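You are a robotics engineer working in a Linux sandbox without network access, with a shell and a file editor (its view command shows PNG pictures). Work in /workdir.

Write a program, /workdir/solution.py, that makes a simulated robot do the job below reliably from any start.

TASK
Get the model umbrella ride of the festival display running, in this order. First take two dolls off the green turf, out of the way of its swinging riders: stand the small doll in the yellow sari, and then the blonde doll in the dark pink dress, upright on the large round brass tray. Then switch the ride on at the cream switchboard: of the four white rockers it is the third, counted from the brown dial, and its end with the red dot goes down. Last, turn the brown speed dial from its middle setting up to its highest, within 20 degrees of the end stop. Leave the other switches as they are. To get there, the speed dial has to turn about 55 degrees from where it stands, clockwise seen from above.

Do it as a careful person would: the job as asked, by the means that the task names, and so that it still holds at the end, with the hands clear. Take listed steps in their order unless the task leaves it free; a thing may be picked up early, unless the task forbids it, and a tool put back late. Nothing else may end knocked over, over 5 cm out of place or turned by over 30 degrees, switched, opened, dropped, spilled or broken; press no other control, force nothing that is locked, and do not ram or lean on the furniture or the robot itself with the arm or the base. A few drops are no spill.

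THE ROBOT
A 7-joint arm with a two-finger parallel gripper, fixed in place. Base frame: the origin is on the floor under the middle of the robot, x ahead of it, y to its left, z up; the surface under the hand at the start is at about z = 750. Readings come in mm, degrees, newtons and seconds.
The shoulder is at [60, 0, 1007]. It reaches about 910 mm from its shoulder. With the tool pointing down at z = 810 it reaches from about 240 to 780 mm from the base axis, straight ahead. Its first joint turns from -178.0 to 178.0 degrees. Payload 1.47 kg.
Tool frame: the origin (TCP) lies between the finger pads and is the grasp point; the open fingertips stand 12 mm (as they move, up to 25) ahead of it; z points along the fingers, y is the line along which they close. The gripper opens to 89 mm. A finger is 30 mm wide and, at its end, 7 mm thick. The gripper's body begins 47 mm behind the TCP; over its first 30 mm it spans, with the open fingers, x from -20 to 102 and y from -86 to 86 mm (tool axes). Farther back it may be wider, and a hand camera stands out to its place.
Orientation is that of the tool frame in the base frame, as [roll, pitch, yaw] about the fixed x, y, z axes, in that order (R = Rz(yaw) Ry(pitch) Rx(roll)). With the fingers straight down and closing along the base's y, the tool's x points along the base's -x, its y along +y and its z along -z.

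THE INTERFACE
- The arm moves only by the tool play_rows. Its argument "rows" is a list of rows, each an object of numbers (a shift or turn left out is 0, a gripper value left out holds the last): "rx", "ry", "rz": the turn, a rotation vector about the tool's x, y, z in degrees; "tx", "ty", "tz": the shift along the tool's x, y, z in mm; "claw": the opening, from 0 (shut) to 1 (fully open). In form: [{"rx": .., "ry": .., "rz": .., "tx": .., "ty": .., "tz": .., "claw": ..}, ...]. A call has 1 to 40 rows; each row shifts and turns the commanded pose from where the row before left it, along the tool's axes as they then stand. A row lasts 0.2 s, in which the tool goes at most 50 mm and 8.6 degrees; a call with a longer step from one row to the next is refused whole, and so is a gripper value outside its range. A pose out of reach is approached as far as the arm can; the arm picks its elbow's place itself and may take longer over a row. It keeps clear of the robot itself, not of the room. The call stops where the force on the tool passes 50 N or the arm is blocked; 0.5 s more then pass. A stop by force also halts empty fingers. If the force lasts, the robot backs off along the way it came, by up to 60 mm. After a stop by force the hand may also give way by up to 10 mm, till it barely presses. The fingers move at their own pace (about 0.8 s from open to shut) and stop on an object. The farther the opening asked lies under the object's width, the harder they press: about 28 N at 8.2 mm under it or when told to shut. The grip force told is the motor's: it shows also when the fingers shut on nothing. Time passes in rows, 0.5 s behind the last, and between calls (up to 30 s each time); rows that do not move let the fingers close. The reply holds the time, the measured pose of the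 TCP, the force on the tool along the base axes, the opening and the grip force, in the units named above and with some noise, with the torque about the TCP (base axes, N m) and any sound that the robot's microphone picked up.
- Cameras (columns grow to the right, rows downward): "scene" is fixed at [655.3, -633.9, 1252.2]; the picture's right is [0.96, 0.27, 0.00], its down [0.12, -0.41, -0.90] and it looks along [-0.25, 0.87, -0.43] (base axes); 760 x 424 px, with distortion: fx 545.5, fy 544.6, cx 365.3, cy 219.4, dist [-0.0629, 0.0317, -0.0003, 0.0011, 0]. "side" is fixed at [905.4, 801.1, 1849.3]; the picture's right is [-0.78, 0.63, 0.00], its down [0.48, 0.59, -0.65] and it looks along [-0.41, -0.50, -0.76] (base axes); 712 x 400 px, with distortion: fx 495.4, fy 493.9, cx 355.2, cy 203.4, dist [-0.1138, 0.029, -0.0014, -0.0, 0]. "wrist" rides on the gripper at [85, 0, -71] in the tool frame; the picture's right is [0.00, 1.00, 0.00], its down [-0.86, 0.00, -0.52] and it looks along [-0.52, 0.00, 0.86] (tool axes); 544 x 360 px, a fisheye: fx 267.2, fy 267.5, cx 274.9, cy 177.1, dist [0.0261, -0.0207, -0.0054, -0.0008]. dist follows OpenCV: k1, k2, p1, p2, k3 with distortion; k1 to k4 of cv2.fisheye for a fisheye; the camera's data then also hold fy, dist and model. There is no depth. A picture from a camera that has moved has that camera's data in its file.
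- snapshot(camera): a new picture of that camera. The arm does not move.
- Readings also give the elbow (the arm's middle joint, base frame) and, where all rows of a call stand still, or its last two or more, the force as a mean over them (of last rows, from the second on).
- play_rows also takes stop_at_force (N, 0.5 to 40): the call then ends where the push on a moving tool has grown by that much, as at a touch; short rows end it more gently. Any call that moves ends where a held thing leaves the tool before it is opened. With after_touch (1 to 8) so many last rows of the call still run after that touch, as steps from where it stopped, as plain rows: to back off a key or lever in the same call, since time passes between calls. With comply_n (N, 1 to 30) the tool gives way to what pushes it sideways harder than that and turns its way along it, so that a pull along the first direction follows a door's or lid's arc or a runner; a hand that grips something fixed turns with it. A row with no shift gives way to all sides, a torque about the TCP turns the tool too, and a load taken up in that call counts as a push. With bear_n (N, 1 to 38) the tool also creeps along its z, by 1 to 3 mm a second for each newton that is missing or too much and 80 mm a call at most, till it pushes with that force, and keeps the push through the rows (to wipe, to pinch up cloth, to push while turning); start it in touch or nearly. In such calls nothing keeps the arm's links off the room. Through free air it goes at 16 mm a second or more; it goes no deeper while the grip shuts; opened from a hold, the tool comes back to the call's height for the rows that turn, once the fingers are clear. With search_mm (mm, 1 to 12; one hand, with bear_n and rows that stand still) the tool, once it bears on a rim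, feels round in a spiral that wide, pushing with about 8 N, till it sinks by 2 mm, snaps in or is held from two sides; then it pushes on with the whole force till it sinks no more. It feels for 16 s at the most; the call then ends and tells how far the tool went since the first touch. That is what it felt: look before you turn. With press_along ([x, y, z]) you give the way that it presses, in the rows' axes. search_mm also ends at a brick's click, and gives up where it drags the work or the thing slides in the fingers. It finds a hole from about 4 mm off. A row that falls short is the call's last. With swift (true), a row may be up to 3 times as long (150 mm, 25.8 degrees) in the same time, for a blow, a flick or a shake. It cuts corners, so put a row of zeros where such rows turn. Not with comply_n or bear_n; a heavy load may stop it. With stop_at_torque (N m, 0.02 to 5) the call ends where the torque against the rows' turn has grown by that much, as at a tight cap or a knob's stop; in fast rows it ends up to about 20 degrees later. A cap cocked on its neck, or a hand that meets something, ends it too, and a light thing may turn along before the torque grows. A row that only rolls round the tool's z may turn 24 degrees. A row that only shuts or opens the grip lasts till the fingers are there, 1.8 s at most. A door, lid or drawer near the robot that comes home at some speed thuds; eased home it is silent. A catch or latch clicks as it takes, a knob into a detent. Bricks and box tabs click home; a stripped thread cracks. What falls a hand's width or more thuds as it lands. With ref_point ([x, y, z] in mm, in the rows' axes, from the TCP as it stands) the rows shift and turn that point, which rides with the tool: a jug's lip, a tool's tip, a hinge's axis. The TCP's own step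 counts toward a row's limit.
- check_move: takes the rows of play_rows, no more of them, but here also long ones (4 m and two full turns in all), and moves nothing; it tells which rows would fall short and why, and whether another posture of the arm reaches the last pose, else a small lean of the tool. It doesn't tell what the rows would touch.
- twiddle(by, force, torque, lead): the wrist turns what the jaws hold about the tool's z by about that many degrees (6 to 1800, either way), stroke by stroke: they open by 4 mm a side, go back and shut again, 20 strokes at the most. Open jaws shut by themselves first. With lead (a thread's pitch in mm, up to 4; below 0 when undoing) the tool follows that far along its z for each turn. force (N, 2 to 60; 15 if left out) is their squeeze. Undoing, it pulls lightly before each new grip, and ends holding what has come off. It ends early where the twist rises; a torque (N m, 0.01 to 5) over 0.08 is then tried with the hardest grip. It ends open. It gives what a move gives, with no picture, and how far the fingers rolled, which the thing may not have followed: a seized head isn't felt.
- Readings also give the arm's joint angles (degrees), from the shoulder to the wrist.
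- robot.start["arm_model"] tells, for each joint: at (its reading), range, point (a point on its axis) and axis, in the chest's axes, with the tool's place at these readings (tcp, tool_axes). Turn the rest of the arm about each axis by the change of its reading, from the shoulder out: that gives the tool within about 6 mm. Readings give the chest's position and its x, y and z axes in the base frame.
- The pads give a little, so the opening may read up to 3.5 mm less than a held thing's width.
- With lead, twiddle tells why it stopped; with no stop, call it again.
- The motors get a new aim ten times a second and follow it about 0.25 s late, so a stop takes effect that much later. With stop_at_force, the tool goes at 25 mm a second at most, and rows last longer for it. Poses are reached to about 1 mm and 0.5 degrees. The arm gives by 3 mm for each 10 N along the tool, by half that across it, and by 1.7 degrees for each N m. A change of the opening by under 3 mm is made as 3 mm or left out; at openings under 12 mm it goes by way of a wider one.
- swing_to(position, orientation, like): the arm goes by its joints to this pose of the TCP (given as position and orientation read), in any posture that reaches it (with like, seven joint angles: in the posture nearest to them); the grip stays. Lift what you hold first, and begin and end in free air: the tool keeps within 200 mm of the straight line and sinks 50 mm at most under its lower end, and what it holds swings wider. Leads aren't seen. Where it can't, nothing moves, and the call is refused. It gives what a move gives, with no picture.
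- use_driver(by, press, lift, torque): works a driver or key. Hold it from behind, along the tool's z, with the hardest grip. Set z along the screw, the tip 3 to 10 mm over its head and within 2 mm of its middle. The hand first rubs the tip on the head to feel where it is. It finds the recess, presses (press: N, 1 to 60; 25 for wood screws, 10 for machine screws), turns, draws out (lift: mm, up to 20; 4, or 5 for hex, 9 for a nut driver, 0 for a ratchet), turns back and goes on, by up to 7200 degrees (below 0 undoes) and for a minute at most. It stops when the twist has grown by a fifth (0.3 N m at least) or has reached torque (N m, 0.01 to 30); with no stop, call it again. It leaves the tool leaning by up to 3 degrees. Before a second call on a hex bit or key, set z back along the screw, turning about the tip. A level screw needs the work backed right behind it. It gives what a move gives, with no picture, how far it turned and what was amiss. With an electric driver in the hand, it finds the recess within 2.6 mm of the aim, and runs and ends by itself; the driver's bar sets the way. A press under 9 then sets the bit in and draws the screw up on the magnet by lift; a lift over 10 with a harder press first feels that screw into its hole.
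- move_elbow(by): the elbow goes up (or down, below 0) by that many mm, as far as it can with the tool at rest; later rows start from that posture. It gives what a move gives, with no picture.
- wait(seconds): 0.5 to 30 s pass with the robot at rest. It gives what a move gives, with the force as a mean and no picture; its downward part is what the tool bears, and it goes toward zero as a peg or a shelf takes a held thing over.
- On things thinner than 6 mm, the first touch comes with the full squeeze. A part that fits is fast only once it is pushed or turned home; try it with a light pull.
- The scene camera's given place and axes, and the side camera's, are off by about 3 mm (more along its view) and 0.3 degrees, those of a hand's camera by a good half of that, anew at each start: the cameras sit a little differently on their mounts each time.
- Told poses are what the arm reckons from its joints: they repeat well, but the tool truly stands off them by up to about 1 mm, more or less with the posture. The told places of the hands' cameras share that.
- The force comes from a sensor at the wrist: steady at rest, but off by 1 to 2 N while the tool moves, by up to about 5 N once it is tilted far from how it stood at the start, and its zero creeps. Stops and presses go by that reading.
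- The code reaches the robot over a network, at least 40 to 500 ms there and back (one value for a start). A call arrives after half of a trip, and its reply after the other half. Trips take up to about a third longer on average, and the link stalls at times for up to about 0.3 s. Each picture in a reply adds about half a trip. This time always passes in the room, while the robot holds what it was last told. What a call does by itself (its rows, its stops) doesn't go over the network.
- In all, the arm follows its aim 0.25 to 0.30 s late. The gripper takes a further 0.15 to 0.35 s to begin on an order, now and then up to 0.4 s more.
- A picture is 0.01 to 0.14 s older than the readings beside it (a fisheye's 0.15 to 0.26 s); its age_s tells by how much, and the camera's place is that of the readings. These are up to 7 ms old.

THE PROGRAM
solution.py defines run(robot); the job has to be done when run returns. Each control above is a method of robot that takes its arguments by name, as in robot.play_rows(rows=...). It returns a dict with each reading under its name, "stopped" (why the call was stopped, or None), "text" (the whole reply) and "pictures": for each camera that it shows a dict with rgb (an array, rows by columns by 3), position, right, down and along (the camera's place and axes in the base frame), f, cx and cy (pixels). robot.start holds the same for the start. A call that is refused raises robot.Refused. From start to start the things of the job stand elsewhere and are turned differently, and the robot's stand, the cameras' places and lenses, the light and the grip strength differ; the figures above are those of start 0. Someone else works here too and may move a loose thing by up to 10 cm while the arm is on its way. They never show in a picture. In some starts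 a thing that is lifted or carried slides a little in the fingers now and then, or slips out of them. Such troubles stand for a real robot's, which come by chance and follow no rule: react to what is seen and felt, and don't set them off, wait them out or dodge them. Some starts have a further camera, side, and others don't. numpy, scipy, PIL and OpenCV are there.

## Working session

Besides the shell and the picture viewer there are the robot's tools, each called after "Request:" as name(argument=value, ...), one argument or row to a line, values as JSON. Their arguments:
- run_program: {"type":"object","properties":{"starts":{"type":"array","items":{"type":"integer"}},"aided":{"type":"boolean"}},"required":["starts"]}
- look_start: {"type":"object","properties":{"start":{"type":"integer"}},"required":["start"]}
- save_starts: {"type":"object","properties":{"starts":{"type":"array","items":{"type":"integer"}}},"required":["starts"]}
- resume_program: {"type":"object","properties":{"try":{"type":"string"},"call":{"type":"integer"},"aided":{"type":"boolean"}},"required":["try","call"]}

Start 0 reads:
clock: 0.0
position: [384.4, 71.7, 1065.2]
orientation: [-180.0, 0.0, -179.9]
wrist_force: [0.0, 0.0, 0.0]
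torque: [0.0, 0.0, 0.0]
gripper_width: 88.8
grasp_force: 0.2
joint angles: [77.1, -45.6, -43.3, 125.7, -29.4, 90.9, -136.9]
elbow: [54.2, -186.0, 1238.9]
chest position: [-0.1, -0.0, 1007.1]
chest axes: [[1.0, -0.0002, 0.0], [0.0002, 1.0, 0.0], [0.0, 0.0, 1.0]]
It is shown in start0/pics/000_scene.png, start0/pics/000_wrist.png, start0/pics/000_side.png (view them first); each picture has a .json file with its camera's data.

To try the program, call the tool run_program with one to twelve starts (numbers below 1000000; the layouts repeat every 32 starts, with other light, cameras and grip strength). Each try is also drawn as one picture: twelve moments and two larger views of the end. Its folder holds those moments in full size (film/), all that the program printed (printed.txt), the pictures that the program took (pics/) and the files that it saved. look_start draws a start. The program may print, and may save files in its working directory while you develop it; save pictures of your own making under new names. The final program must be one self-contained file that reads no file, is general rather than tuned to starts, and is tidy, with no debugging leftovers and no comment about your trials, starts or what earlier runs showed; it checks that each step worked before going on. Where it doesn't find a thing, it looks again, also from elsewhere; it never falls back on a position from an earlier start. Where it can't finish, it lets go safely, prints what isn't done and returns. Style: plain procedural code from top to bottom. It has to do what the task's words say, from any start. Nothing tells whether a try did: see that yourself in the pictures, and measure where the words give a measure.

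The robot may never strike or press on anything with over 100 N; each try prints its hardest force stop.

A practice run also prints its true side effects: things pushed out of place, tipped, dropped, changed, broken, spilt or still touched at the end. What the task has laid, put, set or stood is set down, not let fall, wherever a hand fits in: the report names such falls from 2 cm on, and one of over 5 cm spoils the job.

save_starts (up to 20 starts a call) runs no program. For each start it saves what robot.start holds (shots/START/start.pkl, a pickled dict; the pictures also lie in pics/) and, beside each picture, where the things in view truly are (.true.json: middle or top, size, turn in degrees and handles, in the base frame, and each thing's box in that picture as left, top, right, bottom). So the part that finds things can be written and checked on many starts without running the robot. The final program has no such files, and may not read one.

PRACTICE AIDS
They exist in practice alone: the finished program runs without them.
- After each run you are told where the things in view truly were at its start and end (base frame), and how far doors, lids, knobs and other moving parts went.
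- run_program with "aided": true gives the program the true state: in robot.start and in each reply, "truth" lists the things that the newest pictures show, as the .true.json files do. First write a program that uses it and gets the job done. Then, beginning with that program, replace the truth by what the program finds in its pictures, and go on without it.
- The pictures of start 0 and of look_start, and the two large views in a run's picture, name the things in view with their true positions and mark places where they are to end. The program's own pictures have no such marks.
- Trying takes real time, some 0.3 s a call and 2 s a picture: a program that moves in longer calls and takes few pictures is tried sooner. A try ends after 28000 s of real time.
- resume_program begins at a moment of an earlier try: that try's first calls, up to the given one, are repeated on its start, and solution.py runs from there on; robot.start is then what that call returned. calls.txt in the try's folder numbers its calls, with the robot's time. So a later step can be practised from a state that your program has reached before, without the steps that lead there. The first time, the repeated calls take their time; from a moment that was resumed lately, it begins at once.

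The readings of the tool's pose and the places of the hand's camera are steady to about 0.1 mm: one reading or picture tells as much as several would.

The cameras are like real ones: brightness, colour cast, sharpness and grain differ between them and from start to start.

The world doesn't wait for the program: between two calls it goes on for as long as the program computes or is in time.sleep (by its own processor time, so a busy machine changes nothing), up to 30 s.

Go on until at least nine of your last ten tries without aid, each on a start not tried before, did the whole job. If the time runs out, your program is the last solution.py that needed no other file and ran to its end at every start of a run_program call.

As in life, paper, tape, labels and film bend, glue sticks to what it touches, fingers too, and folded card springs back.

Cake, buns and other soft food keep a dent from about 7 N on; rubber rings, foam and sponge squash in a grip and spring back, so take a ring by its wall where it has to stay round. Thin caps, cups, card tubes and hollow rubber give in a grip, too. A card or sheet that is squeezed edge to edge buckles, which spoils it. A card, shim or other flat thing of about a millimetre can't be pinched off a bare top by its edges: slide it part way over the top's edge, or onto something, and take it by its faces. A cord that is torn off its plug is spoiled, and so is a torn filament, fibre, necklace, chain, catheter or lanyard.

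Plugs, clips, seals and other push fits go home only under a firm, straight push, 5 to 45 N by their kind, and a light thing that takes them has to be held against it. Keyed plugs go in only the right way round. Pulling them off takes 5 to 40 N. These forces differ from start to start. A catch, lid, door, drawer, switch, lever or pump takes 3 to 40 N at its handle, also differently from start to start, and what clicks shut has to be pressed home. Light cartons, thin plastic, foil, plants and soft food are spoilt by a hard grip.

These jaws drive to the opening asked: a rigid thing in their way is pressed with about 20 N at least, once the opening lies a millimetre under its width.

```bash
cd /workdir; ls -laR . | head -50; cat start0/pics/*.json; nproc; free -g; python3 -c "import cv2, numpy, scipy; print(cv2.__version__, numpy.__version__, scipy.__version__)"; pip list 2>/dev/null
```

```text
.:
total 16
drwxr-xr-x  4 agent agent 4096 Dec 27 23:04 .
drwxr-xr-x 22 root  root  4096 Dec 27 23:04 ..
drwxr-xr-x  2 agent agent 4096 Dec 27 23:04 pics
drwxr-xr-x  3 agent agent 4096 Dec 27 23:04 start0

./pics:
total 8
drwxr-xr-x 2 agent agent 4096 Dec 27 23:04 .
drwxr-xr-x 4 agent agent 4096 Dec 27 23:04 ..

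./start0:
total 12
drwxr-xr-x 3 agent agent 4096 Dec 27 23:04 .
drwxr-xr-x 4 agent agent 4096 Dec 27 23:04 ..
drwxr-xr-x 2 agent agent 4096 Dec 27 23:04 pics

./start0/pics:
total 1304
drwxr-xr-x 2 agent agent   4096 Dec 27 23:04 .
drwxr-xr-x 3 agent agent   4096 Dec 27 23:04 ..
-rw-r--r-- 1 agent agent    275 Jan  1  1970 000_scene.json
-rw-r--r-- 1 agent agent 543813 Jan  1  1970 000_scene.png
-rw-r--r-- 1 agent agent    272 Jan  1  1970 000_side.json
-rw-r--r-- 1 agent agent 483045 Jan  1  1970 000_side.png
-rw-r--r-- 1 agent agent    268 Jan  1  1970 000_wrist.json
-rw-r--r-- 1 agent agent 286376 Jan  1  1970 000_wrist.png
{"position": [655.3, -633.9, 1252.2], "right": [0.9617, 0.2742, 0.0], "down": [0.1181, -0.4143, -0.9025], "along": [-0.2475, 0.8679, -0.4308], "f": 545.5, "cx": 365.3, "cy": 219.4, "fy": 544.6, "dist": [-0.0629, 0.0317, -0.0003, 0.0011, 0], "model": "radial", "age_s": 0.046}{"position": [905.4, 801.1, 1849.3], "right": [-0.7773, 0.6292, 0.0], "down": [0.4793, 0.5921, -0.6478], "along": [-0.4076, -0.5035, -0.7618], "f": 495.4, "cx": 355.2, "cy": 203.4, "fy": 493.9, "dist": [-0.1138, 0.029, -0.0014, -0.0, 0], "model": "radial", "age_s": 0.022}{"position": [299.7, 72.2, 1136.1], "right": [-0.003, 1.0, -0.0001], "down": [0.8561, 0.0026, 0.517], "along": [0.517, 0.0014, -0.8561], "f": 267.2, "cx": 274.9, "cy": 177.1, "fy": 267.5, "dist": [0.0261, -0.0207, -0.0054, -0.0008], "model": "fisheye", "age_s": 0.225}2
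               total        used        free      shared  buff/cache   available
Mem:               3           0           3           0           0           3
Swap:              0           0           0
4.12.0 2.3.5 1.16.1
```

View /workdir/start0/pics/000_scene.png

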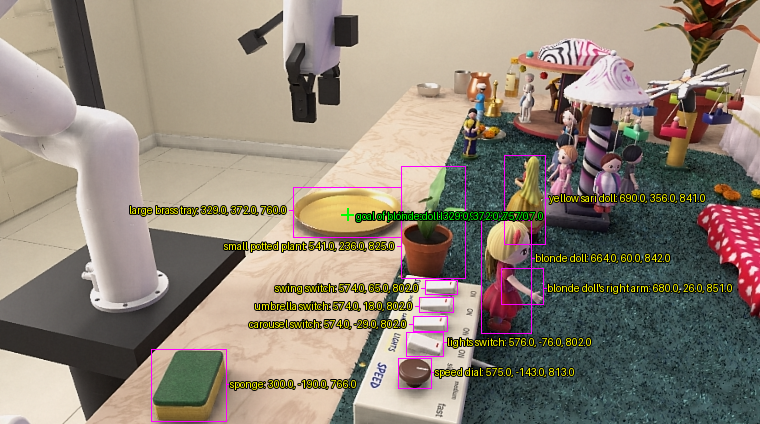

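View /workdir/start0/pics/000_wrist.png

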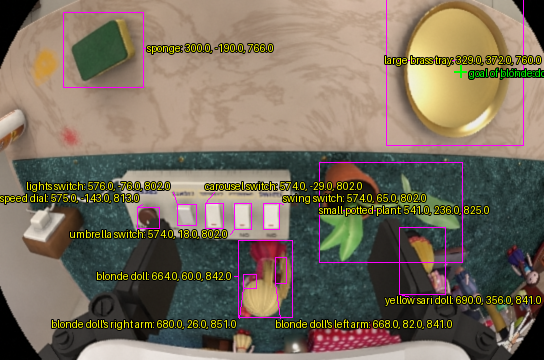

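View /workdir/start0/pics/000_side.png

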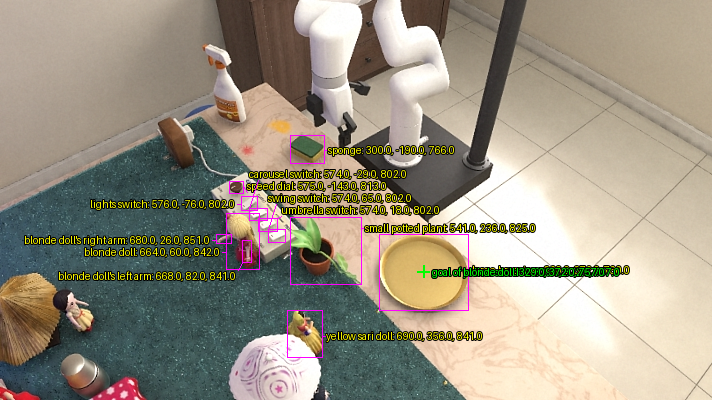

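Request:
save_starts(
  starts=[0,1,2,3,4,5,6,7,8,9,10,11,12,13,14,15,16,17,18,19],
)

```text
shots/0: start.pkl, pics/000_scene.true.json, pics/000_wrist.true.json, pics/000_side.true.json
shots/1: start.pkl, pics/000_scene.true.json, pics/000_wrist.true.json, pics/000_side.true.json
shots/2: start.pkl, pics/000_scene.true.json, pics/000_wrist.true.json, pics/000_side.true.json
shots/3: start.pkl, pics/000_scene.true.json, pics/000_wrist.true.json, pics/000_side.true.json
shots/4: start.pkl, pics/000_scene.true.json, pics/000_wrist.true.json, pics/000_side.true.json
shots/5: start.pkl, pics/000_scene.true.json, pics/000_wrist.true.json, pics/000_side.true.json
shots/6: start.pkl, pics/000_scene.true.json, pics/000_wrist.true.json, pics/000_side.true.json
shots/7: start.pkl, pics/000_scene.true.json, pics/000_wrist.true.json, pics/000_side.true.json
shots/8: start.pkl, pics/000_scene.true.json, pics/000_wrist.true.json, pics/000_side.true.json
shots/9: start.pkl, pics/000_scene.true.json, pics/000_wrist.true.json, pics/000_side.true.json
shots/10: start.pkl, pics/000_scene.true.json, pics/000_wrist.true.json, pics/000_side.true.json
shots/11: start.pkl, pics/000_scene.true.json, pics/000_wrist.true.json, pics/000_side.true.json
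shots/12: start.pkl, pics/000_scene.true.json, pics/000_wrist.true.json, pics/000_side.true.json
shots/13: start.pkl, pics/000_scene.true.json, pics/000_wrist.true.json, pics/000_side.true.json
shots/14: start.pkl, pics/000_scene.true.json, pics/000_wrist.true.json, pics/000_side.true.json
shots/15: start.pkl, pics/000_scene.true.json, pics/000_wrist.true.json, pics/000_side.true.json
shots/16: start.pkl, pics/000_scene.true.json, pics/000_wrist.true.json, pics/000_side.true.json
shots/17: start.pkl, pics/000_scene.true.json, pics/000_wrist.true.json, pics/000_side.true.json
shots/18: start.pkl, pics/000_scene.true.json, pics/000_wrist.true.json, pics/000_side.true.json
shots/19: start.pkl, pics/000_scene.true.json, pics/000_wrist.true.json, pics/000_side.true.json
```

```bash
cd /workdir; ls -R shots/0 shots/1; cat shots/0/pics/000_scene.true.json; echo; python3 -c "
import pickle
d=pickle.load(open('shots/0/start.pkl','rb'))
for k,v in d.items():
    if k!='pictures': print(k,':',v)
for k,v in d['pictures'].items():
    print(k,{a:(b if a!='rgb' else b.shape) for a,b in v.items()})
"; for i in $(seq 0 19); do ls shots/$i/pics | grep png | tr '\n' ' '; echo; done
```

```text
shots/0:
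pics
start.pkl

shots/0/pics:
000_scene.json
000_scene.png
000_scene.true.json
000_side.json
000_side.png
000_side.true.json
000_wrist.json
000_wrist.png
000_wrist.true.json

shots/1:
pics
start.pkl

shots/1/pics:
000_scene.json
000_scene.png
000_scene.true.json
000_side.json
000_side.png
000_side.true.json
000_wrist.json
000_wrist.png
000_wrist.true.json
{"time_s": 0.0, "things": [{"name": "yellow sari doll", "centre": [690.0, 356.0, 841.0], "size": [85.0, 75.0, 170.0], "yaw": -89.0, "tilt": 0, "foot_top_z": [756.0, 926.0], "box": [504, 155, 545, 244]}, {"name": "large brass tray", "centre": [329.0, 372.0, 760.0], "size": [230.0, 230.0, 20.0], "yaw": -178.0, "tilt": 0, "foot_top_z": [750.0, 770.0], "box": [293, 187, 401, 237]}, {"name": "blonde doll", "centre": [664.0, 60.0, 842.0], "size": [76.0, 61.0, 172.0], "yaw": 87.0, "tilt": 0, "foot_top_z": [756.0, 928.0], "box": [481, 220, 531, 333]}, {"name": "umbrella switch", "centre": [574.0, 18.0, 802.0], "handles": [[573.0, 18.0, 808.0]], "moves": "turns", "axis": [0.0, 1.0, 0.0], "pivot": [575.0, 18.0, 800.0], "now": -0.0, "shut_open": [0.0, 24.0], "box": [419, 297, 453, 312]}, {"name": "speed dial", "centre": [575.0, -143.0, 813.0], "handles": [[575.0, -143.0, 816.0]], "moves": "turns", "axis": [0.0, 0.0, -1.0], "pivot": [575.0, -143.0, 798.0], "now": 60.0, "shut_open": [0.0, 120.0], "box": [398, 358, 431, 388]}, {"name": "small potted plant", "centre": [541.0, 236.0, 825.0], "size": [225.0, 105.0, 138.0], "yaw": -90.0, "tilt": 0, "foot_top_z": [756.0, 894.0], "box": [401, 166, 465, 278]}, {"name": "swing switch", "centre": [574.0, 65.0, 802.0], "handles": [[573.0, 65.0, 808.0]], "moves": "turns", "axis": [0.0, 1.0, 0.0], "pivot": [575.0, 65.0, 800.0], "now": -0.0, "shut_open": [0.0, 24.0], "box": [425, 280, 457, 294]},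 {"name": "carousel switch", "centre": [574.0, -29.0, 802.0], "handles": [[573.0, -29.0, 808.0]], "moves": "turns", "axis": [0.0, 1.0, 0.0], "pivot": [575.0, -29.0, 800.0], "now": -0.0, "shut_open": [0.0, 24.0], "box": [413, 316, 447, 331]}, {"name": "lights switch", "centre": [576.0, -76.0, 802.0], "handles": [[577.0, -76.0, 808.0]], "moves": "turns", "axis": [0.0, 1.0, 0.0], "pivot": [575.0, -76.0, 800.0], "now": 24.0, "shut_open": [0.0, 24.0], "box": [406, 332, 443, 356]}, {"name": "blonde doll's left arm", "centre": [668.0, 82.0, 841.0], "handles": [[674.0, 87.0, 822.0]], "moves": "turns", "axis": [-0.06, -1.0, 0.0], "pivot": [666.0, 76.0, 860.0], "now": 6.0, "shut_open": [0.0, 130.0]}, {"name": "blonde doll's right arm", "centre": [680.0, 26.0, 851.0], "handles": [[699.0, 22.0, 845.0]], "moves": "turns", "axis": [-0.06, -1.0, 0.0], "pivot": [664.0, 36.0, 860.0], "now": 62.0, "shut_open": [0.0, 130.0], "box": [501, 268, 543, 304]}, {"name": "sponge", "centre": [300.0, -190.0, 766.0], "corners": [[340.0, -226.0, 753.0], [317.0, -139.0, 753.0], [259.0, -155.0, 753.0], [283.0, -241.0, 779.0]], "top_z": 782.0, "box": [151, 349, 226, 421]}]}
stopped : None
text : clock: 0.0
position: [384.4, 71.7, 1065.2]
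orientation: [-180.0, 0.0, -179.9]
wrist_force: [0.0, 0.0, 0.0]
torque: [0.0, 0.0, 0.0]
gripper_width: 88.8
grasp_force: 0.2
joint angles: [77.1, -45.6, -43.3, 125.7, -29.4, 90.9, -136.9]
elbow: [54.2, -186.0, 1238.9]
chest position: [-0.1, -0.0, 1007.1]
chest axes: [[1.0, -0.0002, 0.0], [0.0002, 1.0, 0.0], [0.0, 0.0, 1.0]]
clock : 0.0
position : [384.4, 71.7, 1065.2]
orientation : [-180.0, 0.0, -179.9]
wrist_force : [0.0, 0.0, 0.0]
torque : [0.0, 0.0, 0.0]
gripper_width : 88.8
grasp_force : 0.2
joint angles : [77.1, -45.6, -43.3, 125.7, -29.4, 90.9, -136.9]
elbow : [54.2, -186.0, 1238.9]
chest position : [-0.1, -0.0, 1007.1]
chest axes : [[1.0, -0.0002, 0.0], [0.0002, 1.0, 0.0], [0.0, 0.0, 1.0]]
arm_model : {'at': [77.06, -45.62, -43.29, 125.66, -29.38, 90.86, -136.94], 'range': [[-175.0, 175.0], [-116.0, 118.0], [-175.0, 175.0], [-3.0, 181.0], [-175.0, 175.0], [-95.0, 178.0], [-175.0, 175.0]], 'point': [[60.0, 0.0, 0.0], [60.0, 0.0, 0.0], [13.1, -204.1, 204.9], [54.2, -186.1, 232.3], [329.1, 20.0, 304.9], [329.1, 20.0, 304.9], [384.5, 72.0, 207.9]], 'axis': [[0.0, 0.0, 1.0], [-0.9746, 0.2239, 0.0], [-0.16, -0.6965, 0.6995], [-0.6021, 0.6304, 0.49], [0.7289, 0.6845, 0.0149], [-0.6846, 0.7289, -0.0006], [0.0003, -0.0006, -1.0]], 'slides': [False, False, False, False, False, False, False], 'tcp': [384.5, 71.9, 58.1], 'tool_axes': [[-1.0, -0.0024, -0.0003], [-0.0024, 1.0, -0.0006], [0.0003, -0.0006, -1.0]]}
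scene {'position': array([ 655.3, -633.9, 1252.2]), 'right': array([0.9617, 0.2742, 0.    ]), 'down': array([ 0.1181, -0.4143, -0.9025]), 'along': array([-0.2475,  0.8679, -0.4308]), 'f': 545.5, 'cx': 365.3, 'cy': 219.4, 'fy': 544.6, 'dist': array([-0.0629,  0.0317, -0.0003,  0.0011,  0.    ]), 'model': 'radial', 'age_s': 0.046, 'rgb': (424, 760, 3)}
wrist {'position': array([ 299.7,   72.2, 1136.1]), 'right': array([-3.e-03,  1.e+00, -1.e-04]), 'down': array([0.8561, 0.0026, 0.517 ]), 'along': array([ 0.517 ,  0.0014, -0.8561]), 'f': 267.2, 'cx': 274.9, 'cy': 177.1, 'fy': 267.5, 'dist': array([ 0.0261, -0.0207, -0.0054, -0.0008]), 'model': 'fisheye', 'age_s': 0.225, 'rgb': (360, 544, 3)}
side {'position': array([ 905.4,  801.1, 1849.3]), 'right': array([-0.7773,  0.6292,  0.    ]), 'down': array([ 0.4793,  0.5921, -0.6478]), 'along': array([-0.4076, -0.5035, -0.7618]), 'f': 495.4, 'cx': 355.2, 'cy': 203.4, 'fy': 493.9, 'dist': array([-0.1138,  0.029 , -0.0014, -0.    ,  0.    ]), 'model': 'radial', 'age_s': 0.022, 'rgb': (400, 712, 3)}
000_scene.png 000_side.png 000_wrist.png 
000_scene.png 000_side.png 000_wrist.png 
000_scene.png 000_side.png 000_wrist.png 
000_scene.png 000_side.png 000_wrist.png 
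000_scene.png 000_side.png 000_wrist.png 
000_scene.png 000_side.png 000_wrist.png 
000_scene.png 000_side.png 000_wrist.png 
000_scene.png 000_side.png 000_wrist.png 
000_scene.png 000_side.png 000_wrist.png 
000_scene.png 000_side.png 000_wrist.png 
000_scene.png 000_side.png 000_wrist.png 
000_scene.png 000_side.png 000_wrist.png 
000_scene.png 000_side.png 000_wrist.png 
000_scene.png 000_side.png 000_wrist.png 
000_scene.png 000_side.png 000_wrist.png 
000_scene.png 000_side.png 000_wrist.png 
000_scene.png 000_side.png 000_wrist.png 
000_scene.png 000_side.png 000_wrist.png 
000_scene.png 000_side.png 000_wrist.png 
000_scene.png 000_side.png 000_wrist.png 
```

```bash
cd /workdir; mkdir -p dev; cat > dev/mont.py <<'E'
import sys, cv2, numpy as np
def mont(files, out, cols, scale=1.0, labels=None):
    ims=[cv2.imread(f) if isinstance(f,str) else f for f in files]
    h=max(i.shape[0] for i in ims); w=max(i.shape[1] for i in ims)
    rows=(len(ims)+cols-1)//cols
    M=np.zeros((rows*h,cols*w,3),np.uint8)
    for k,i in enumerate(ims):
        i=i.copy()
        if labels: cv2.putText(i,str(labels[k]),(5,18),0,0.6,(0,255,255),2)
        M[k//cols*h:k//cols*h+i.shape[0],k%cols*w:k%cols*w+i.shape[1]]=i
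    if scale!=1: M=cv2.resize(M,None,fx=scale,fy=scale,interpolation=cv2.INTER_AREA if scale<1 else cv2.INTER_CUBIC)
    cv2.imwrite(out,M)
E
cd dev; python3 -c "
from mont import *
for c in ['scene','wrist','side']:
  for a in (0,6,12):
    r=range(a,a+6)
    mont([f'../shots/{i}/pics/000_{c}.png' for i in r],f'm_{c}_{a}.png',2 if c!='wrist' else 3,labels=list(r))
"
python3 - <<'E'
import json,pickle
for i in range(20):
    T={}
    for c in ['scene','wrist','side']:
        for t in json.load(open(f'../shots/{i}/pics/000_{c}.true.json'))['things']: T[t['name']]=t
    d=pickle.load(open(f'../shots/{i}/start.pkl','rb'))
    print(i,d['position'],d['orientation'],d['chest position'],d['joint angles'], d['pictures']['scene']['position'],d['pictures']['side']['position'])
    for n,t in T.items():
        print('    ',n,t['centre'],t.get('size',''),t.get('yaw',''),t.get('now',''),t.get('axis',''),t.get('foot_top_z',''))
E
```

```text
0 [384.4, 71.7, 1065.2] [-180.0, 0.0, -179.9] [-0.1, -0.0, 1007.1] [77.1, -45.6, -43.3, 125.7, -29.4, 90.9, -136.9] [ 655.3 -633.9 1252.2] [ 905.4  801.1 1849.3]
     yellow sari doll [690.0, 356.0, 841.0] [85.0, 75.0, 170.0] -89.0   [756.0, 926.0]
     large brass tray [329.0, 372.0, 760.0] [230.0, 230.0, 20.0] -178.0   [750.0, 770.0]
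     blonde doll [664.0, 60.0, 842.0] [76.0, 61.0, 172.0] 87.0   [756.0, 928.0]
     umbrella switch [574.0, 18.0, 802.0]   -0.0 [0.0, 1.0, 0.0] 
     speed dial [575.0, -143.0, 813.0]   60.0 [0.0, 0.0, -1.0] 
     small potted plant [541.0, 236.0, 825.0] [225.0, 105.0, 138.0] -90.0   [756.0, 894.0]
     swing switch [574.0, 65.0, 802.0]   -0.0 [0.0, 1.0, 0.0] 
     carousel switch [574.0, -29.0, 802.0]   -0.0 [0.0, 1.0, 0.0] 
     lights switch [576.0, -76.0, 802.0]   24.0 [0.0, 1.0, 0.0] 
     blonde doll's left arm [668.0, 82.0, 841.0]   6.0 [-0.06, -1.0, 0.0] 
     blonde doll's right arm [680.0, 26.0, 851.0]   62.0 [-0.06, -1.0, 0.0] 
     sponge [300.0, -190.0, 766.0]     
1 [464.7, -127.5, 1092.3] [-180.0, 0.0, -180.0] [0.0, 0.0, 1007.0] [-51.7, -12.2, 30.2, 107.4, 6.1, 83.3, 157.2] [-412.   987.  1421.6] [ 931.9 -367.6 1454.5]
     yellow sari doll [656.0, 614.0, 841.0] [85.0, 75.0, 170.0] -142.0   [756.0, 926.0]
     large brass tray [317.0, 358.0, 760.0] [230.0, 230.0, 20.0] 5.0   [750.0, 770.0]
     blonde doll [849.0, 289.0, 842.0] [76.0, 61.0, 172.0] 164.0   [756.0, 928.0]
     umbrella switch [574.0, 68.0, 802.0]   -0.0 [0.0, 1.0, 0.0] 
     speed dial [575.0, -93.0, 813.0]   60.0 [0.0, 0.0, -1.0] 
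     lights switch [576.0, -26.0, 802.0]   24.0 [0.0, 1.0, 0.0] 
     carousel switch [574.0, 21.0, 802.0]   -0.0 [0.0, 1.0, 0.0] 
     sponge [300.0, -140.0, 766.0]     
     ride switchboard plug [596.0, -370.0, 835.0] [36.0, 40.0, 43.0] -90.0   [815.0, 855.0]
     ride switchboard cord [569.0, -274.0, 765.0]     
     spray bottle trigger [412.0, -485.0, 975.0]   -0.0 [0.94, 0.34, 0.0] 
     swing switch [575.0, 115.0, 802.0]   -0.0 [0.0, 1.0, 0.0] 
     spray bottle [400.0, -450.0, 885.0] [111.0, 58.0, 270.0] 110.0   [750.0, 1020.0]
2 [370.4, -270.5, 1139.7] [179.9, 0.0, 180.0] [0.0, 0.2, 1007.1] [-34.7, -11.3, -5.5, 100.5, -1.0, 90.8, 139.9] [ 210.7 -914.6 1103. ] [-320.4 -794.6 1578.6]
     yellow sari doll [622.0, 311.0, 841.0] [85.0, 75.0, 170.0] -40.0   [756.0, 926.0]
     large brass tray [302.0, -194.0, 760.0] [230.0, 230.0, 20.0] -93.0   [750.0, 770.0]
     blonde doll [883.0, -120.0, 842.0] [76.0, 61.0, 172.0] -26.0   [756.0, 928.0]
     umbrella switch [574.0, -332.0, 802.0]   -0.0 [0.0, 1.0, 0.0] 
     speed dial [575.0, -493.0, 813.0]   60.0 [0.0, 0.0, -1.0] 
     swing switch [574.0, -285.0, 802.0]   -0.0 [0.0, 1.0, 0.0] 
     carousel switch [574.0, -379.0, 802.0]   -0.0 [0.0, 1.0, 0.0] 
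     lights switch [576.0, -426.0, 802.0]   24.0 [0.0, 1.0, 0.0] 
     small potted plant [573.0, -51.0, 825.0] [225.0, 105.0, 138.0] -90.0   [756.0, 894.0]
3 [338.8, 412.4, 1129.1] [-179.9, 0.0, 179.9] [-0.1, -0.0, 1007.1] [55.8, 5.6, 0.1, 83.5, -0.1, 90.9, -123.9] [ 519.7 -684.5 1175.3] [ 928.9 1170.9 1605.1]
     yellow sari doll [544.0, 532.0, 841.0] [85.0, 75.0, 170.0] -77.0   [756.0, 926.0]
     large brass tray [371.0, 136.0, 760.0] [230.0, 230.0, 20.0] 11.0   [750.0, 770.0]
     blonde doll [876.0, 310.0, 842.0] [76.0, 61.0, 172.0] 134.0   [756.0, 928.0]
     umbrella switch [574.0, 18.0, 802.0]   -0.0 [0.0, 1.0, 0.0] 
     speed dial [575.0, -143.0, 813.0]   60.0 [0.0, 0.0, -1.0] 
4 [441.2, 151.5, 1150.0] [180.0, 0.1, 179.9] [-0.1, -0.1, 1007.1] [92.7, -23.4, -54.1, 97.9, -18.9, 95.9, -141.0] [ -39.8 -682.1 1294.5] [ 554.4 -772.4 1476.8]
     yellow sari doll [711.0, 444.0, 841.0] [85.0, 75.0, 170.0] 100.0   [756.0, 926.0]
     large brass tray [357.0, -144.0, 760.0] [230.0, 230.0, 20.0] -96.0   [750.0, 770.0]
     blonde doll [859.0, -115.0, 842.0] [76.0, 61.0, 172.0] -80.0   [756.0, 928.0]
     umbrella switch [624.0, -282.0, 802.0]   -0.0 [0.0, 1.0, 0.0] 
     speed dial [625.0, -443.0, 813.0]   60.0 [0.0, 0.0, -1.0] 
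     small potted plant [623.0, 35.0, 825.0] [225.0, 105.0, 138.0] -90.0   [756.0, 894.0]
     umbrella ride canopy [862.0, 169.0, 1041.0]   -0.0 [0.0, 0.0, 1.0] 
5 [401.5, -165.0, 1156.4] [-180.0, 0.0, 180.0] [0.1, -0.0, 1006.9] [-35.5, -16.8, 7.7, 102.8, 2.2, 93.9, 152.0] [1203.6 -400.7 1309.4] [-203.6 1038.7 1689.9]
     yellow sari doll [559.0, 419.0, 841.0] [85.0, 75.0, 170.0] 75.0   [756.0, 926.0]
     large brass tray [312.0, 386.0, 760.0] [230.0, 230.0, 20.0] 154.0   [750.0, 770.0]
     blonde doll [864.0, 61.0, 842.0] [76.0, 61.0, 172.0] 170.0   [756.0, 928.0]
     umbrella switch [574.0, 18.0, 802.0]   -0.0 [0.0, 1.0, 0.0] 
     speed dial [575.0, -143.0, 813.0]   60.0 [0.0, 0.0, -1.0] 
     sponge [300.0, -190.0, 766.0]     
     lights switch [576.0, -76.0, 802.0]   24.0 [0.0, 1.0, 0.0] 
     carousel switch [574.0, -29.0, 802.0]   -0.0 [0.0, 1.0, 0.0] 
6 [259.2, -264.1, 1105.8] [-180.0, 0.0, -180.0] [-0.1, 0.0, 1006.9] [-52.9, -27.9, 0.0, 120.5, 0.0, 87.4, 127.0] [1149.  -491.5 1173.2] [1337.5  422.1 1685.3]
     yellow sari doll [609.0, 333.0, 841.0] [85.0, 75.0, 170.0] 124.0   [756.0, 926.0]
     large brass tray [298.0, 103.0, 760.0] [230.0, 230.0, 20.0] 177.0   [750.0, 770.0]
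     blonde doll [779.0, 6.0, 842.0] [76.0, 61.0, 172.0] 38.0   [756.0, 928.0]
     umbrella switch [574.0, -232.0, 802.0]   -0.0 [0.0, 1.0, 0.0] 
     speed dial [575.0, -393.0, 813.0]   60.0 [0.0, 0.0, -1.0] 
     sponge [300.0, -440.0, 766.0]     
     carousel switch [574.0, -279.0, 802.0]   -0.0 [0.0, 1.0, 0.0] 
     lights switch [575.0, -326.0, 802.0]   24.0 [0.0, 1.0, 0.0] 
     swing switch [574.0, -185.0, 802.0]   -0.0 [0.0, 1.0, 0.0] 
7 [439.7, -85.9, 1123.6] [180.0, 0.1, 180.0] [0.0, -0.1, 1006.9] [-32.0, -17.0, 15.6, 107.9, 4.6, 88.5, 162.9] [ 200.  -617.1 1269.3] [ 827.1 -702.3 1786.2]
     yellow sari doll [629.0, 541.0, 841.0] [85.0, 75.0, 170.0] 128.0   [756.0, 926.0]
     large brass tray [338.0, 129.0, 760.0] [230.0, 230.0, 20.0] -16.0   [750.0, 770.0]
     blonde doll [865.0, 137.0, 842.0] [76.0, 61.0, 172.0] -35.0   [756.0, 928.0]
     umbrella switch [574.0, -32.0, 802.0]   -0.0 [0.0, 1.0, 0.0] 
     speed dial [575.0, -193.0, 813.0]   60.0 [0.0, 0.0, -1.0] 
     carousel switch [574.0, -79.0, 802.0]   -0.0 [0.0, 1.0, 0.0] 
     lights switch [575.0, -126.0, 802.0]   24.0 [0.0, 1.0, 0.0] 
     swing switch [574.0, 15.0, 802.0]   -0.0 [0.0, 1.0, 0.0] 
     sponge [300.0, -240.0, 766.0]     
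8 [284.3, -395.9, 1150.4] [180.0, 0.0, 180.0] [-0.2, 0.2, 1006.9] [-60.7, -2.2, 0.3, 89.2, 0.0, 93.0, 119.5] [ 598.9 -948.2 1172.5] [ 176.7  540.7 1604.6]
     yellow sari doll [731.0, 301.0, 841.0] [85.0, 75.0, 170.0] 54.0   [756.0, 926.0]
     large brass tray [315.0, -129.0, 760.0] [230.0, 230.0, 20.0] -144.0   [750.0, 770.0]
     blonde doll [786.0, -168.0, 842.0] [76.0, 61.0, 172.0] -31.0   [756.0, 928.0]
     umbrella switch [574.0, -332.0, 802.0]   -0.0 [0.0, 1.0, 0.0] 
     speed dial [575.0, -493.0, 813.0]   60.0 [0.0, 0.0, -1.0] 
     sponge [300.0, -540.0, 766.0]     
9 [357.6, 116.4, 1128.3] [179.8, 0.1, -180.0] [0.1, 0.2, 1007.0] [66.5, -35.9, -29.4, 117.0, -16.7, 94.8, -139.6] [-350.  -500.2 1125.2] [1143.4  412.8 1396.4]
     yellow sari doll [781.0, 266.0, 841.0] [85.0, 75.0, 170.0] 158.0   [756.0, 926.0]
     large brass tray [330.0, -168.0, 760.0] [230.0, 230.0, 20.0] 87.0   [750.0, 770.0]
     blonde doll [801.0, -354.0, 842.0] [76.0, 61.0, 172.0] -169.0   [756.0, 928.0]
     umbrella switch [574.0, -332.0, 802.0]   -0.0 [0.0, 1.0, 0.0] 
     speed dial [575.0, -493.0, 813.0]   60.0 [0.0, 0.0, -1.0] 
10 [417.3, 42.6, 1096.3] [-180.0, 0.0, 179.9] [-0.0, -0.0, 1007.1] [81.3, -43.8, -48.4, 115.7, -31.4, 95.8, -141.3] [-282.6  776.2 1197.8] [-248.6  696.5 1917.9]
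     yellow sari doll [583.0, 613.0, 841.0] [85.0, 75.0, 170.0] -82.0   [756.0, 926.0]
     large brass tray [314.0, 450.0, 760.0] [230.0, 230.0, 20.0] 158.0   [750.0, 770.0]
     blonde doll [707.0, 209.0, 842.0] [76.0, 61.0, 172.0] 147.0   [756.0, 928.0]
     umbrella switch [574.0, 68.0, 802.0]   -0.0 [0.0, 1.0, 0.0] 
     speed dial [575.0, -93.0, 813.0]   60.0 [0.0, 0.0, -1.0] 
     carousel switch [574.0, 21.0, 802.0]   -0.0 [0.0, 1.0, 0.0] 
     lights switch [576.0, -26.0, 802.0]   24.0 [0.0, 1.0, 0.0] 
     swing switch [575.0, 115.0, 802.0]   -0.0 [0.0, 1.0, 0.0] 
     sponge [300.0, -140.0, 766.0]     
     blonde doll's left arm [690.0, 224.0, 841.0]   6.0 [0.84, -0.55, 0.0] 
     blonde doll's right arm [744.0, 207.0, 851.0]   62.0 [0.84, -0.55, 0.0] 
11 [442.6, 84.6, 1103.8] [179.9, 0.1, 179.9] [0.0, -0.1, 1006.9] [87.3, -35.2, -53.1, 109.7, -27.5, 92.8, -141.5] [1324.   392.1 1139.5] [ 254.4 -833.1 1552.5]
     yellow sari doll [683.0, 171.0, 841.0] [85.0, 75.0, 170.0] 97.0   [756.0, 926.0]
     large brass tray [337.0, 98.0, 760.0] [230.0, 230.0, 20.0] -122.0   [750.0, 770.0]
     blonde doll [893.0, -22.0, 842.0] [76.0, 61.0, 172.0] 71.0   [756.0, 928.0]
     umbrella switch [574.0, -332.0, 802.0]   -0.0 [0.0, 1.0, 0.0] 
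     speed dial [575.0, -493.0, 813.0]   60.0 [0.0, 0.0, -1.0] 
     small potted plant [573.0, 52.0, 825.0] [225.0, 105.0, 138.0] -90.0   [756.0, 894.0]
     umbrella ride canopy [812.0, 119.0, 1041.0]   -0.0 [0.0, 0.0, 1.0] 
     rose-frocked doll rider [756.0, 78.0, 868.0]   -0.0 [-0.59, 0.81, 0.0] 
     blue-frocked doll rider [756.0, 159.0, 868.0]   -0.0 [0.59, 0.81, 0.0] 
     canopy tassel [876.0, 144.0, 1008.0]   0.0 [0.37, -0.93, 0.0] 
12 [355.2, -110.5, 1155.8] [180.0, 0.0, -180.0] [0.0, -0.0, 1007.0] [-91.7, -45.6, 38.9, 110.2, 27.9, 106.2, 126.2] [ 957.4 -720.8 1175.1] [ 114.4  606.6 1697.1]
     yellow sari doll [653.0, 468.0, 841.0] [85.0, 75.0, 170.0] -121.0   [756.0, 926.0]
     large brass tray [300.0, 200.0, 760.0] [230.0, 230.0, 20.0] 102.0   [750.0, 770.0]
     blonde doll [917.0, -96.0, 842.0] [76.0, 61.0, 172.0] -158.0   [756.0, 928.0]
     umbrella switch [574.0, -132.0, 802.0]   -0.0 [0.0, 1.0, 0.0] 
     speed dial [575.0, -293.0, 813.0]   60.0 [0.0, 0.0, -1.0] 
     swing switch [574.0, -85.0, 802.0]   -0.0 [0.0, 1.0, 0.0] 
     small potted plant [540.0, 86.0, 825.0] [225.0, 105.0, 138.0] -90.0   [756.0, 894.0]
     carousel switch [574.0, -179.0, 802.0]   -0.0 [0.0, 1.0, 0.0] 
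     lights switch [575.0, -226.0, 802.0]   24.0 [0.0, 1.0, 0.0] 
13 [308.2, -200.7, 1160.1] [-180.0, 0.0, 180.0] [-0.1, -0.1, 1007.0] [-35.7, -27.5, -2.2, 111.0, -1.0, 96.4, 142.2] [  94.1 -633.  1267.5] [ 583.6 -868.9 1759.2]
     yellow sari doll [534.0, 527.0, 841.0] [85.0, 75.0, 170.0] 179.0   [756.0, 926.0]
     large brass tray [368.0, 57.0, 760.0] [230.0, 230.0, 20.0] -6.0   [750.0, 770.0]
     blonde doll [898.0, -74.0, 842.0] [76.0, 61.0, 172.0] -110.0   [756.0, 928.0]
     umbrella switch [574.0, -132.0, 802.0]   -0.0 [0.0, 1.0, 0.0] 
     speed dial [575.0, -293.0, 813.0]   60.0 [0.0, 0.0, -1.0] 
     sponge [300.0, -340.0, 766.0]     
     carousel switch [574.0, -179.0, 802.0]   -0.0 [0.0, 1.0, 0.0] 
     lights switch [576.0, -226.0, 802.0]   24.0 [0.0, 1.0, 0.0] 
14 [381.4, 87.4, 1151.9] [180.0, 0.0, 179.9] [-0.1, 0.2, 1006.9] [81.0, -39.4, -39.8, 109.2, -24.5, 101.9, -137.1] [ 850.  -762.  1248.9] [  28.2  736.3 1409.7]
     yellow sari doll [632.0, 391.0, 841.0] [85.0, 75.0, 170.0] 23.0   [756.0, 926.0]
     large brass tray [341.0, 211.0, 760.0] [230.0, 230.0, 20.0] 138.0   [750.0, 770.0]
     blonde doll [909.0, -87.0, 842.0] [76.0, 61.0, 172.0] 149.0   [756.0, 928.0]
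     umbrella switch [574.0, -132.0, 802.0]   -0.0 [0.0, 1.0, 0.0] 
     speed dial [575.0, -293.0, 813.0]   60.0 [0.0, 0.0, -1.0] 
     small potted plant [573.0, 176.0, 825.0] [225.0, 105.0, 138.0] -90.0   [756.0, 894.0]
     swing switch [574.0, -85.0, 802.0]   -0.0 [0.0, 1.0, 0.0] 
15 [299.1, 114.6, 1160.1] [-179.9, 0.0, 180.0] [0.1, -0.1, 1006.9] [61.8, -41.1, -19.8, 116.7, -13.2, 102.4, -136.2] [1094.  -391.4 1201. ] [  -2.5  823.6 1490.7]
     yellow sari doll [534.0, 639.0, 841.0] [85.0, 75.0, 170.0] -57.0   [756.0, 926.0]
     large brass tray [379.0, 242.0, 760.0] [230.0, 230.0, 20.0] 88.0   [750.0, 770.0]
     blonde doll [803.0, 123.0, 842.0] [76.0, 61.0, 172.0] 18.0   [756.0, 928.0]
     umbrella switch [574.0, 68.0, 802.0]   -0.0 [0.0, 1.0, 0.0] 
     speed dial [575.0, -93.0, 813.0]   60.0 [0.0, 0.0, -1.0] 
16 [493.0, -188.5, 1100.7] [180.0, 0.0, -180.0] [-0.1, 0.1, 1007.1] [-23.5, -0.9, 0.0, 96.0, 0.0, 84.9, 156.5] [ 380.8  968.3 1264.8] [ -92.3 -504.1 1931.1]
     yellow sari doll [726.0, 435.0, 841.0] [85.0, 75.0, 170.0] 82.0   [756.0, 926.0]
     large brass tray [354.0, -22.0, 760.0] [230.0, 230.0, 20.0] -67.0   [750.0, 770.0]
     blonde doll [769.0, -193.0, 842.0] [76.0, 61.0, 172.0] 153.0   [756.0, 928.0]
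     umbrella switch [574.0, -132.0, 802.0]   -0.0 [0.0, 1.0, 0.0] 
     speed dial [575.0, -293.0, 813.0]   60.0 [0.0, 0.0, -1.0] 
     carousel switch [574.0, -179.0, 802.0]   -0.0 [0.0, 1.0, 0.0] 
     lights switch [575.0, -226.0, 802.0]   24.0 [0.0, 1.0, 0.0] 
     swing switch [574.0, -85.0, 802.0]   -0.0 [0.0, 1.0, 0.0] 
     blonde doll's left arm [750.0, -180.0, 841.0]   6.0 [0.89, -0.46, 0.0] 
     blonde doll's right arm [806.0, -192.0, 851.0]   62.0 [0.89, -0.46, 0.0] 
     small potted plant [668.0, 86.0, 825.0] [225.0, 105.0, 138.0] -90.0   [756.0, 894.0]
     sponge [300.0, -340.0, 766.0]     
     ride switchboard cord [569.0, -474.0, 765.0]     
17 [362.0, -73.8, 1157.5] [-180.0, 0.0, 179.9] [0.0, 0.0, 1007.1] [-91.1, -49.7, 39.5, 109.9, 31.0, 109.5, 128.4] [ -20.8 -713.4 1330.1] [ 842.   639.7 1490.7]
     yellow sari doll [800.0, 305.0, 841.0] [85.0, 75.0, 170.0] -68.0   [756.0, 926.0]
     large brass tray [383.0, -61.0, 760.0] [230.0, 230.0, 20.0] -163.0   [750.0, 770.0]
     blonde doll [774.0, -307.0, 842.0] [76.0, 61.0, 172.0] -55.0   [756.0, 928.0]
     umbrella switch [624.0, -282.0, 802.0]   -0.0 [0.0, 1.0, 0.0] 
     speed dial [625.0, -443.0, 813.0]   60.0 [0.0, 0.0, -1.0] 
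     small potted plant [623.0, -3.0, 825.0] [225.0, 105.0, 138.0] -90.0   [756.0, 894.0]
18 [379.7, -264.6, 1064.0] [-180.0, 0.0, 180.0] [-0.0, 0.1, 1006.9] [-36.6, -12.5, -2.7, 114.2, -0.6, 78.3, 140.9] [ 934.9 -782.2 1074.8] [1273.8  851.6 1607. ]
     yellow sari doll [596.0, 357.0, 841.0] [85.0, 75.0, 170.0] 165.0   [756.0, 926.0]
     large brass tray [369.0, 278.0, 760.0] [230.0, 230.0, 20.0] -12.0   [750.0, 770.0]
     blonde doll [865.0, 149.0, 842.0] [76.0, 61.0, 172.0] 153.0   [756.0, 928.0]
     umbrella switch [574.0, -132.0, 802.0]   -0.0 [0.0, 1.0, 0.0] 
     speed dial [575.0, -293.0, 813.0]   60.0 [0.0, 0.0, -1.0] 
     sponge [300.0, -340.0, 766.0]     
     lights switch [575.0, -226.0, 802.0]   24.0 [0.0, 1.0, 0.0] 
     carousel switch [574.0, -179.0, 802.0]   -0.0 [0.0, 1.0, 0.0] 
     swing switch [574.0, -85.0, 802.0]   -0.0 [0.0, 1.0, 0.0] 
     ride switchboard cord [569.0, -474.0, 765.0]     
     spray bottle trigger [412.0, -685.0, 975.0]   -0.0 [0.94, 0.34, 0.0] 
     ride switchboard plug [595.0, -570.0, 835.0] [36.0, 40.0, 43.0] -90.0   [815.0, 855.0]
     spray bottle [400.0, -650.0, 885.0] [111.0, 58.0, 270.0] 110.0   [750.0, 1020.0]
19 [291.4, -385.3, 1081.3] [-180.0, 0.1, 179.9] [-0.1, -0.2, 1006.8] [-59.4, -5.8, 0.4, 104.6, 0.1, 81.1, 121.0] [ 1155.6 -1040.3  1426. ] [ 340.   544.5 1481.1]
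     yellow sari doll [662.0, 184.0, 841.0] [85.0, 75.0, 170.0] -20.0   [756.0, 926.0]
     large brass tray [352.0, -212.0, 760.0] [230.0, 230.0, 20.0] 105.0   [750.0, 770.0]
     blonde doll [889.0, -88.0, 842.0] [76.0, 61.0, 172.0] -80.0   [756.0, 928.0]
     umbrella switch [574.0, -332.0, 802.0]   -0.0 [0.0, 1.0, 0.0] 
     speed dial [575.0, -493.0, 813.0]   60.0 [0.0, 0.0, -1.0] 
     sponge [300.0, -540.0, 766.0]     
     carousel switch [574.0, -379.0, 802.0]   -0.0 [0.0, 1.0, 0.0] 
     lights switch [575.0, -426.0, 802.0]   24.0 [0.0, 1.0, 0.0] 
     swing switch [574.0, -285.0, 802.0]   -0.0 [0.0, 1.0, 0.0] 
```

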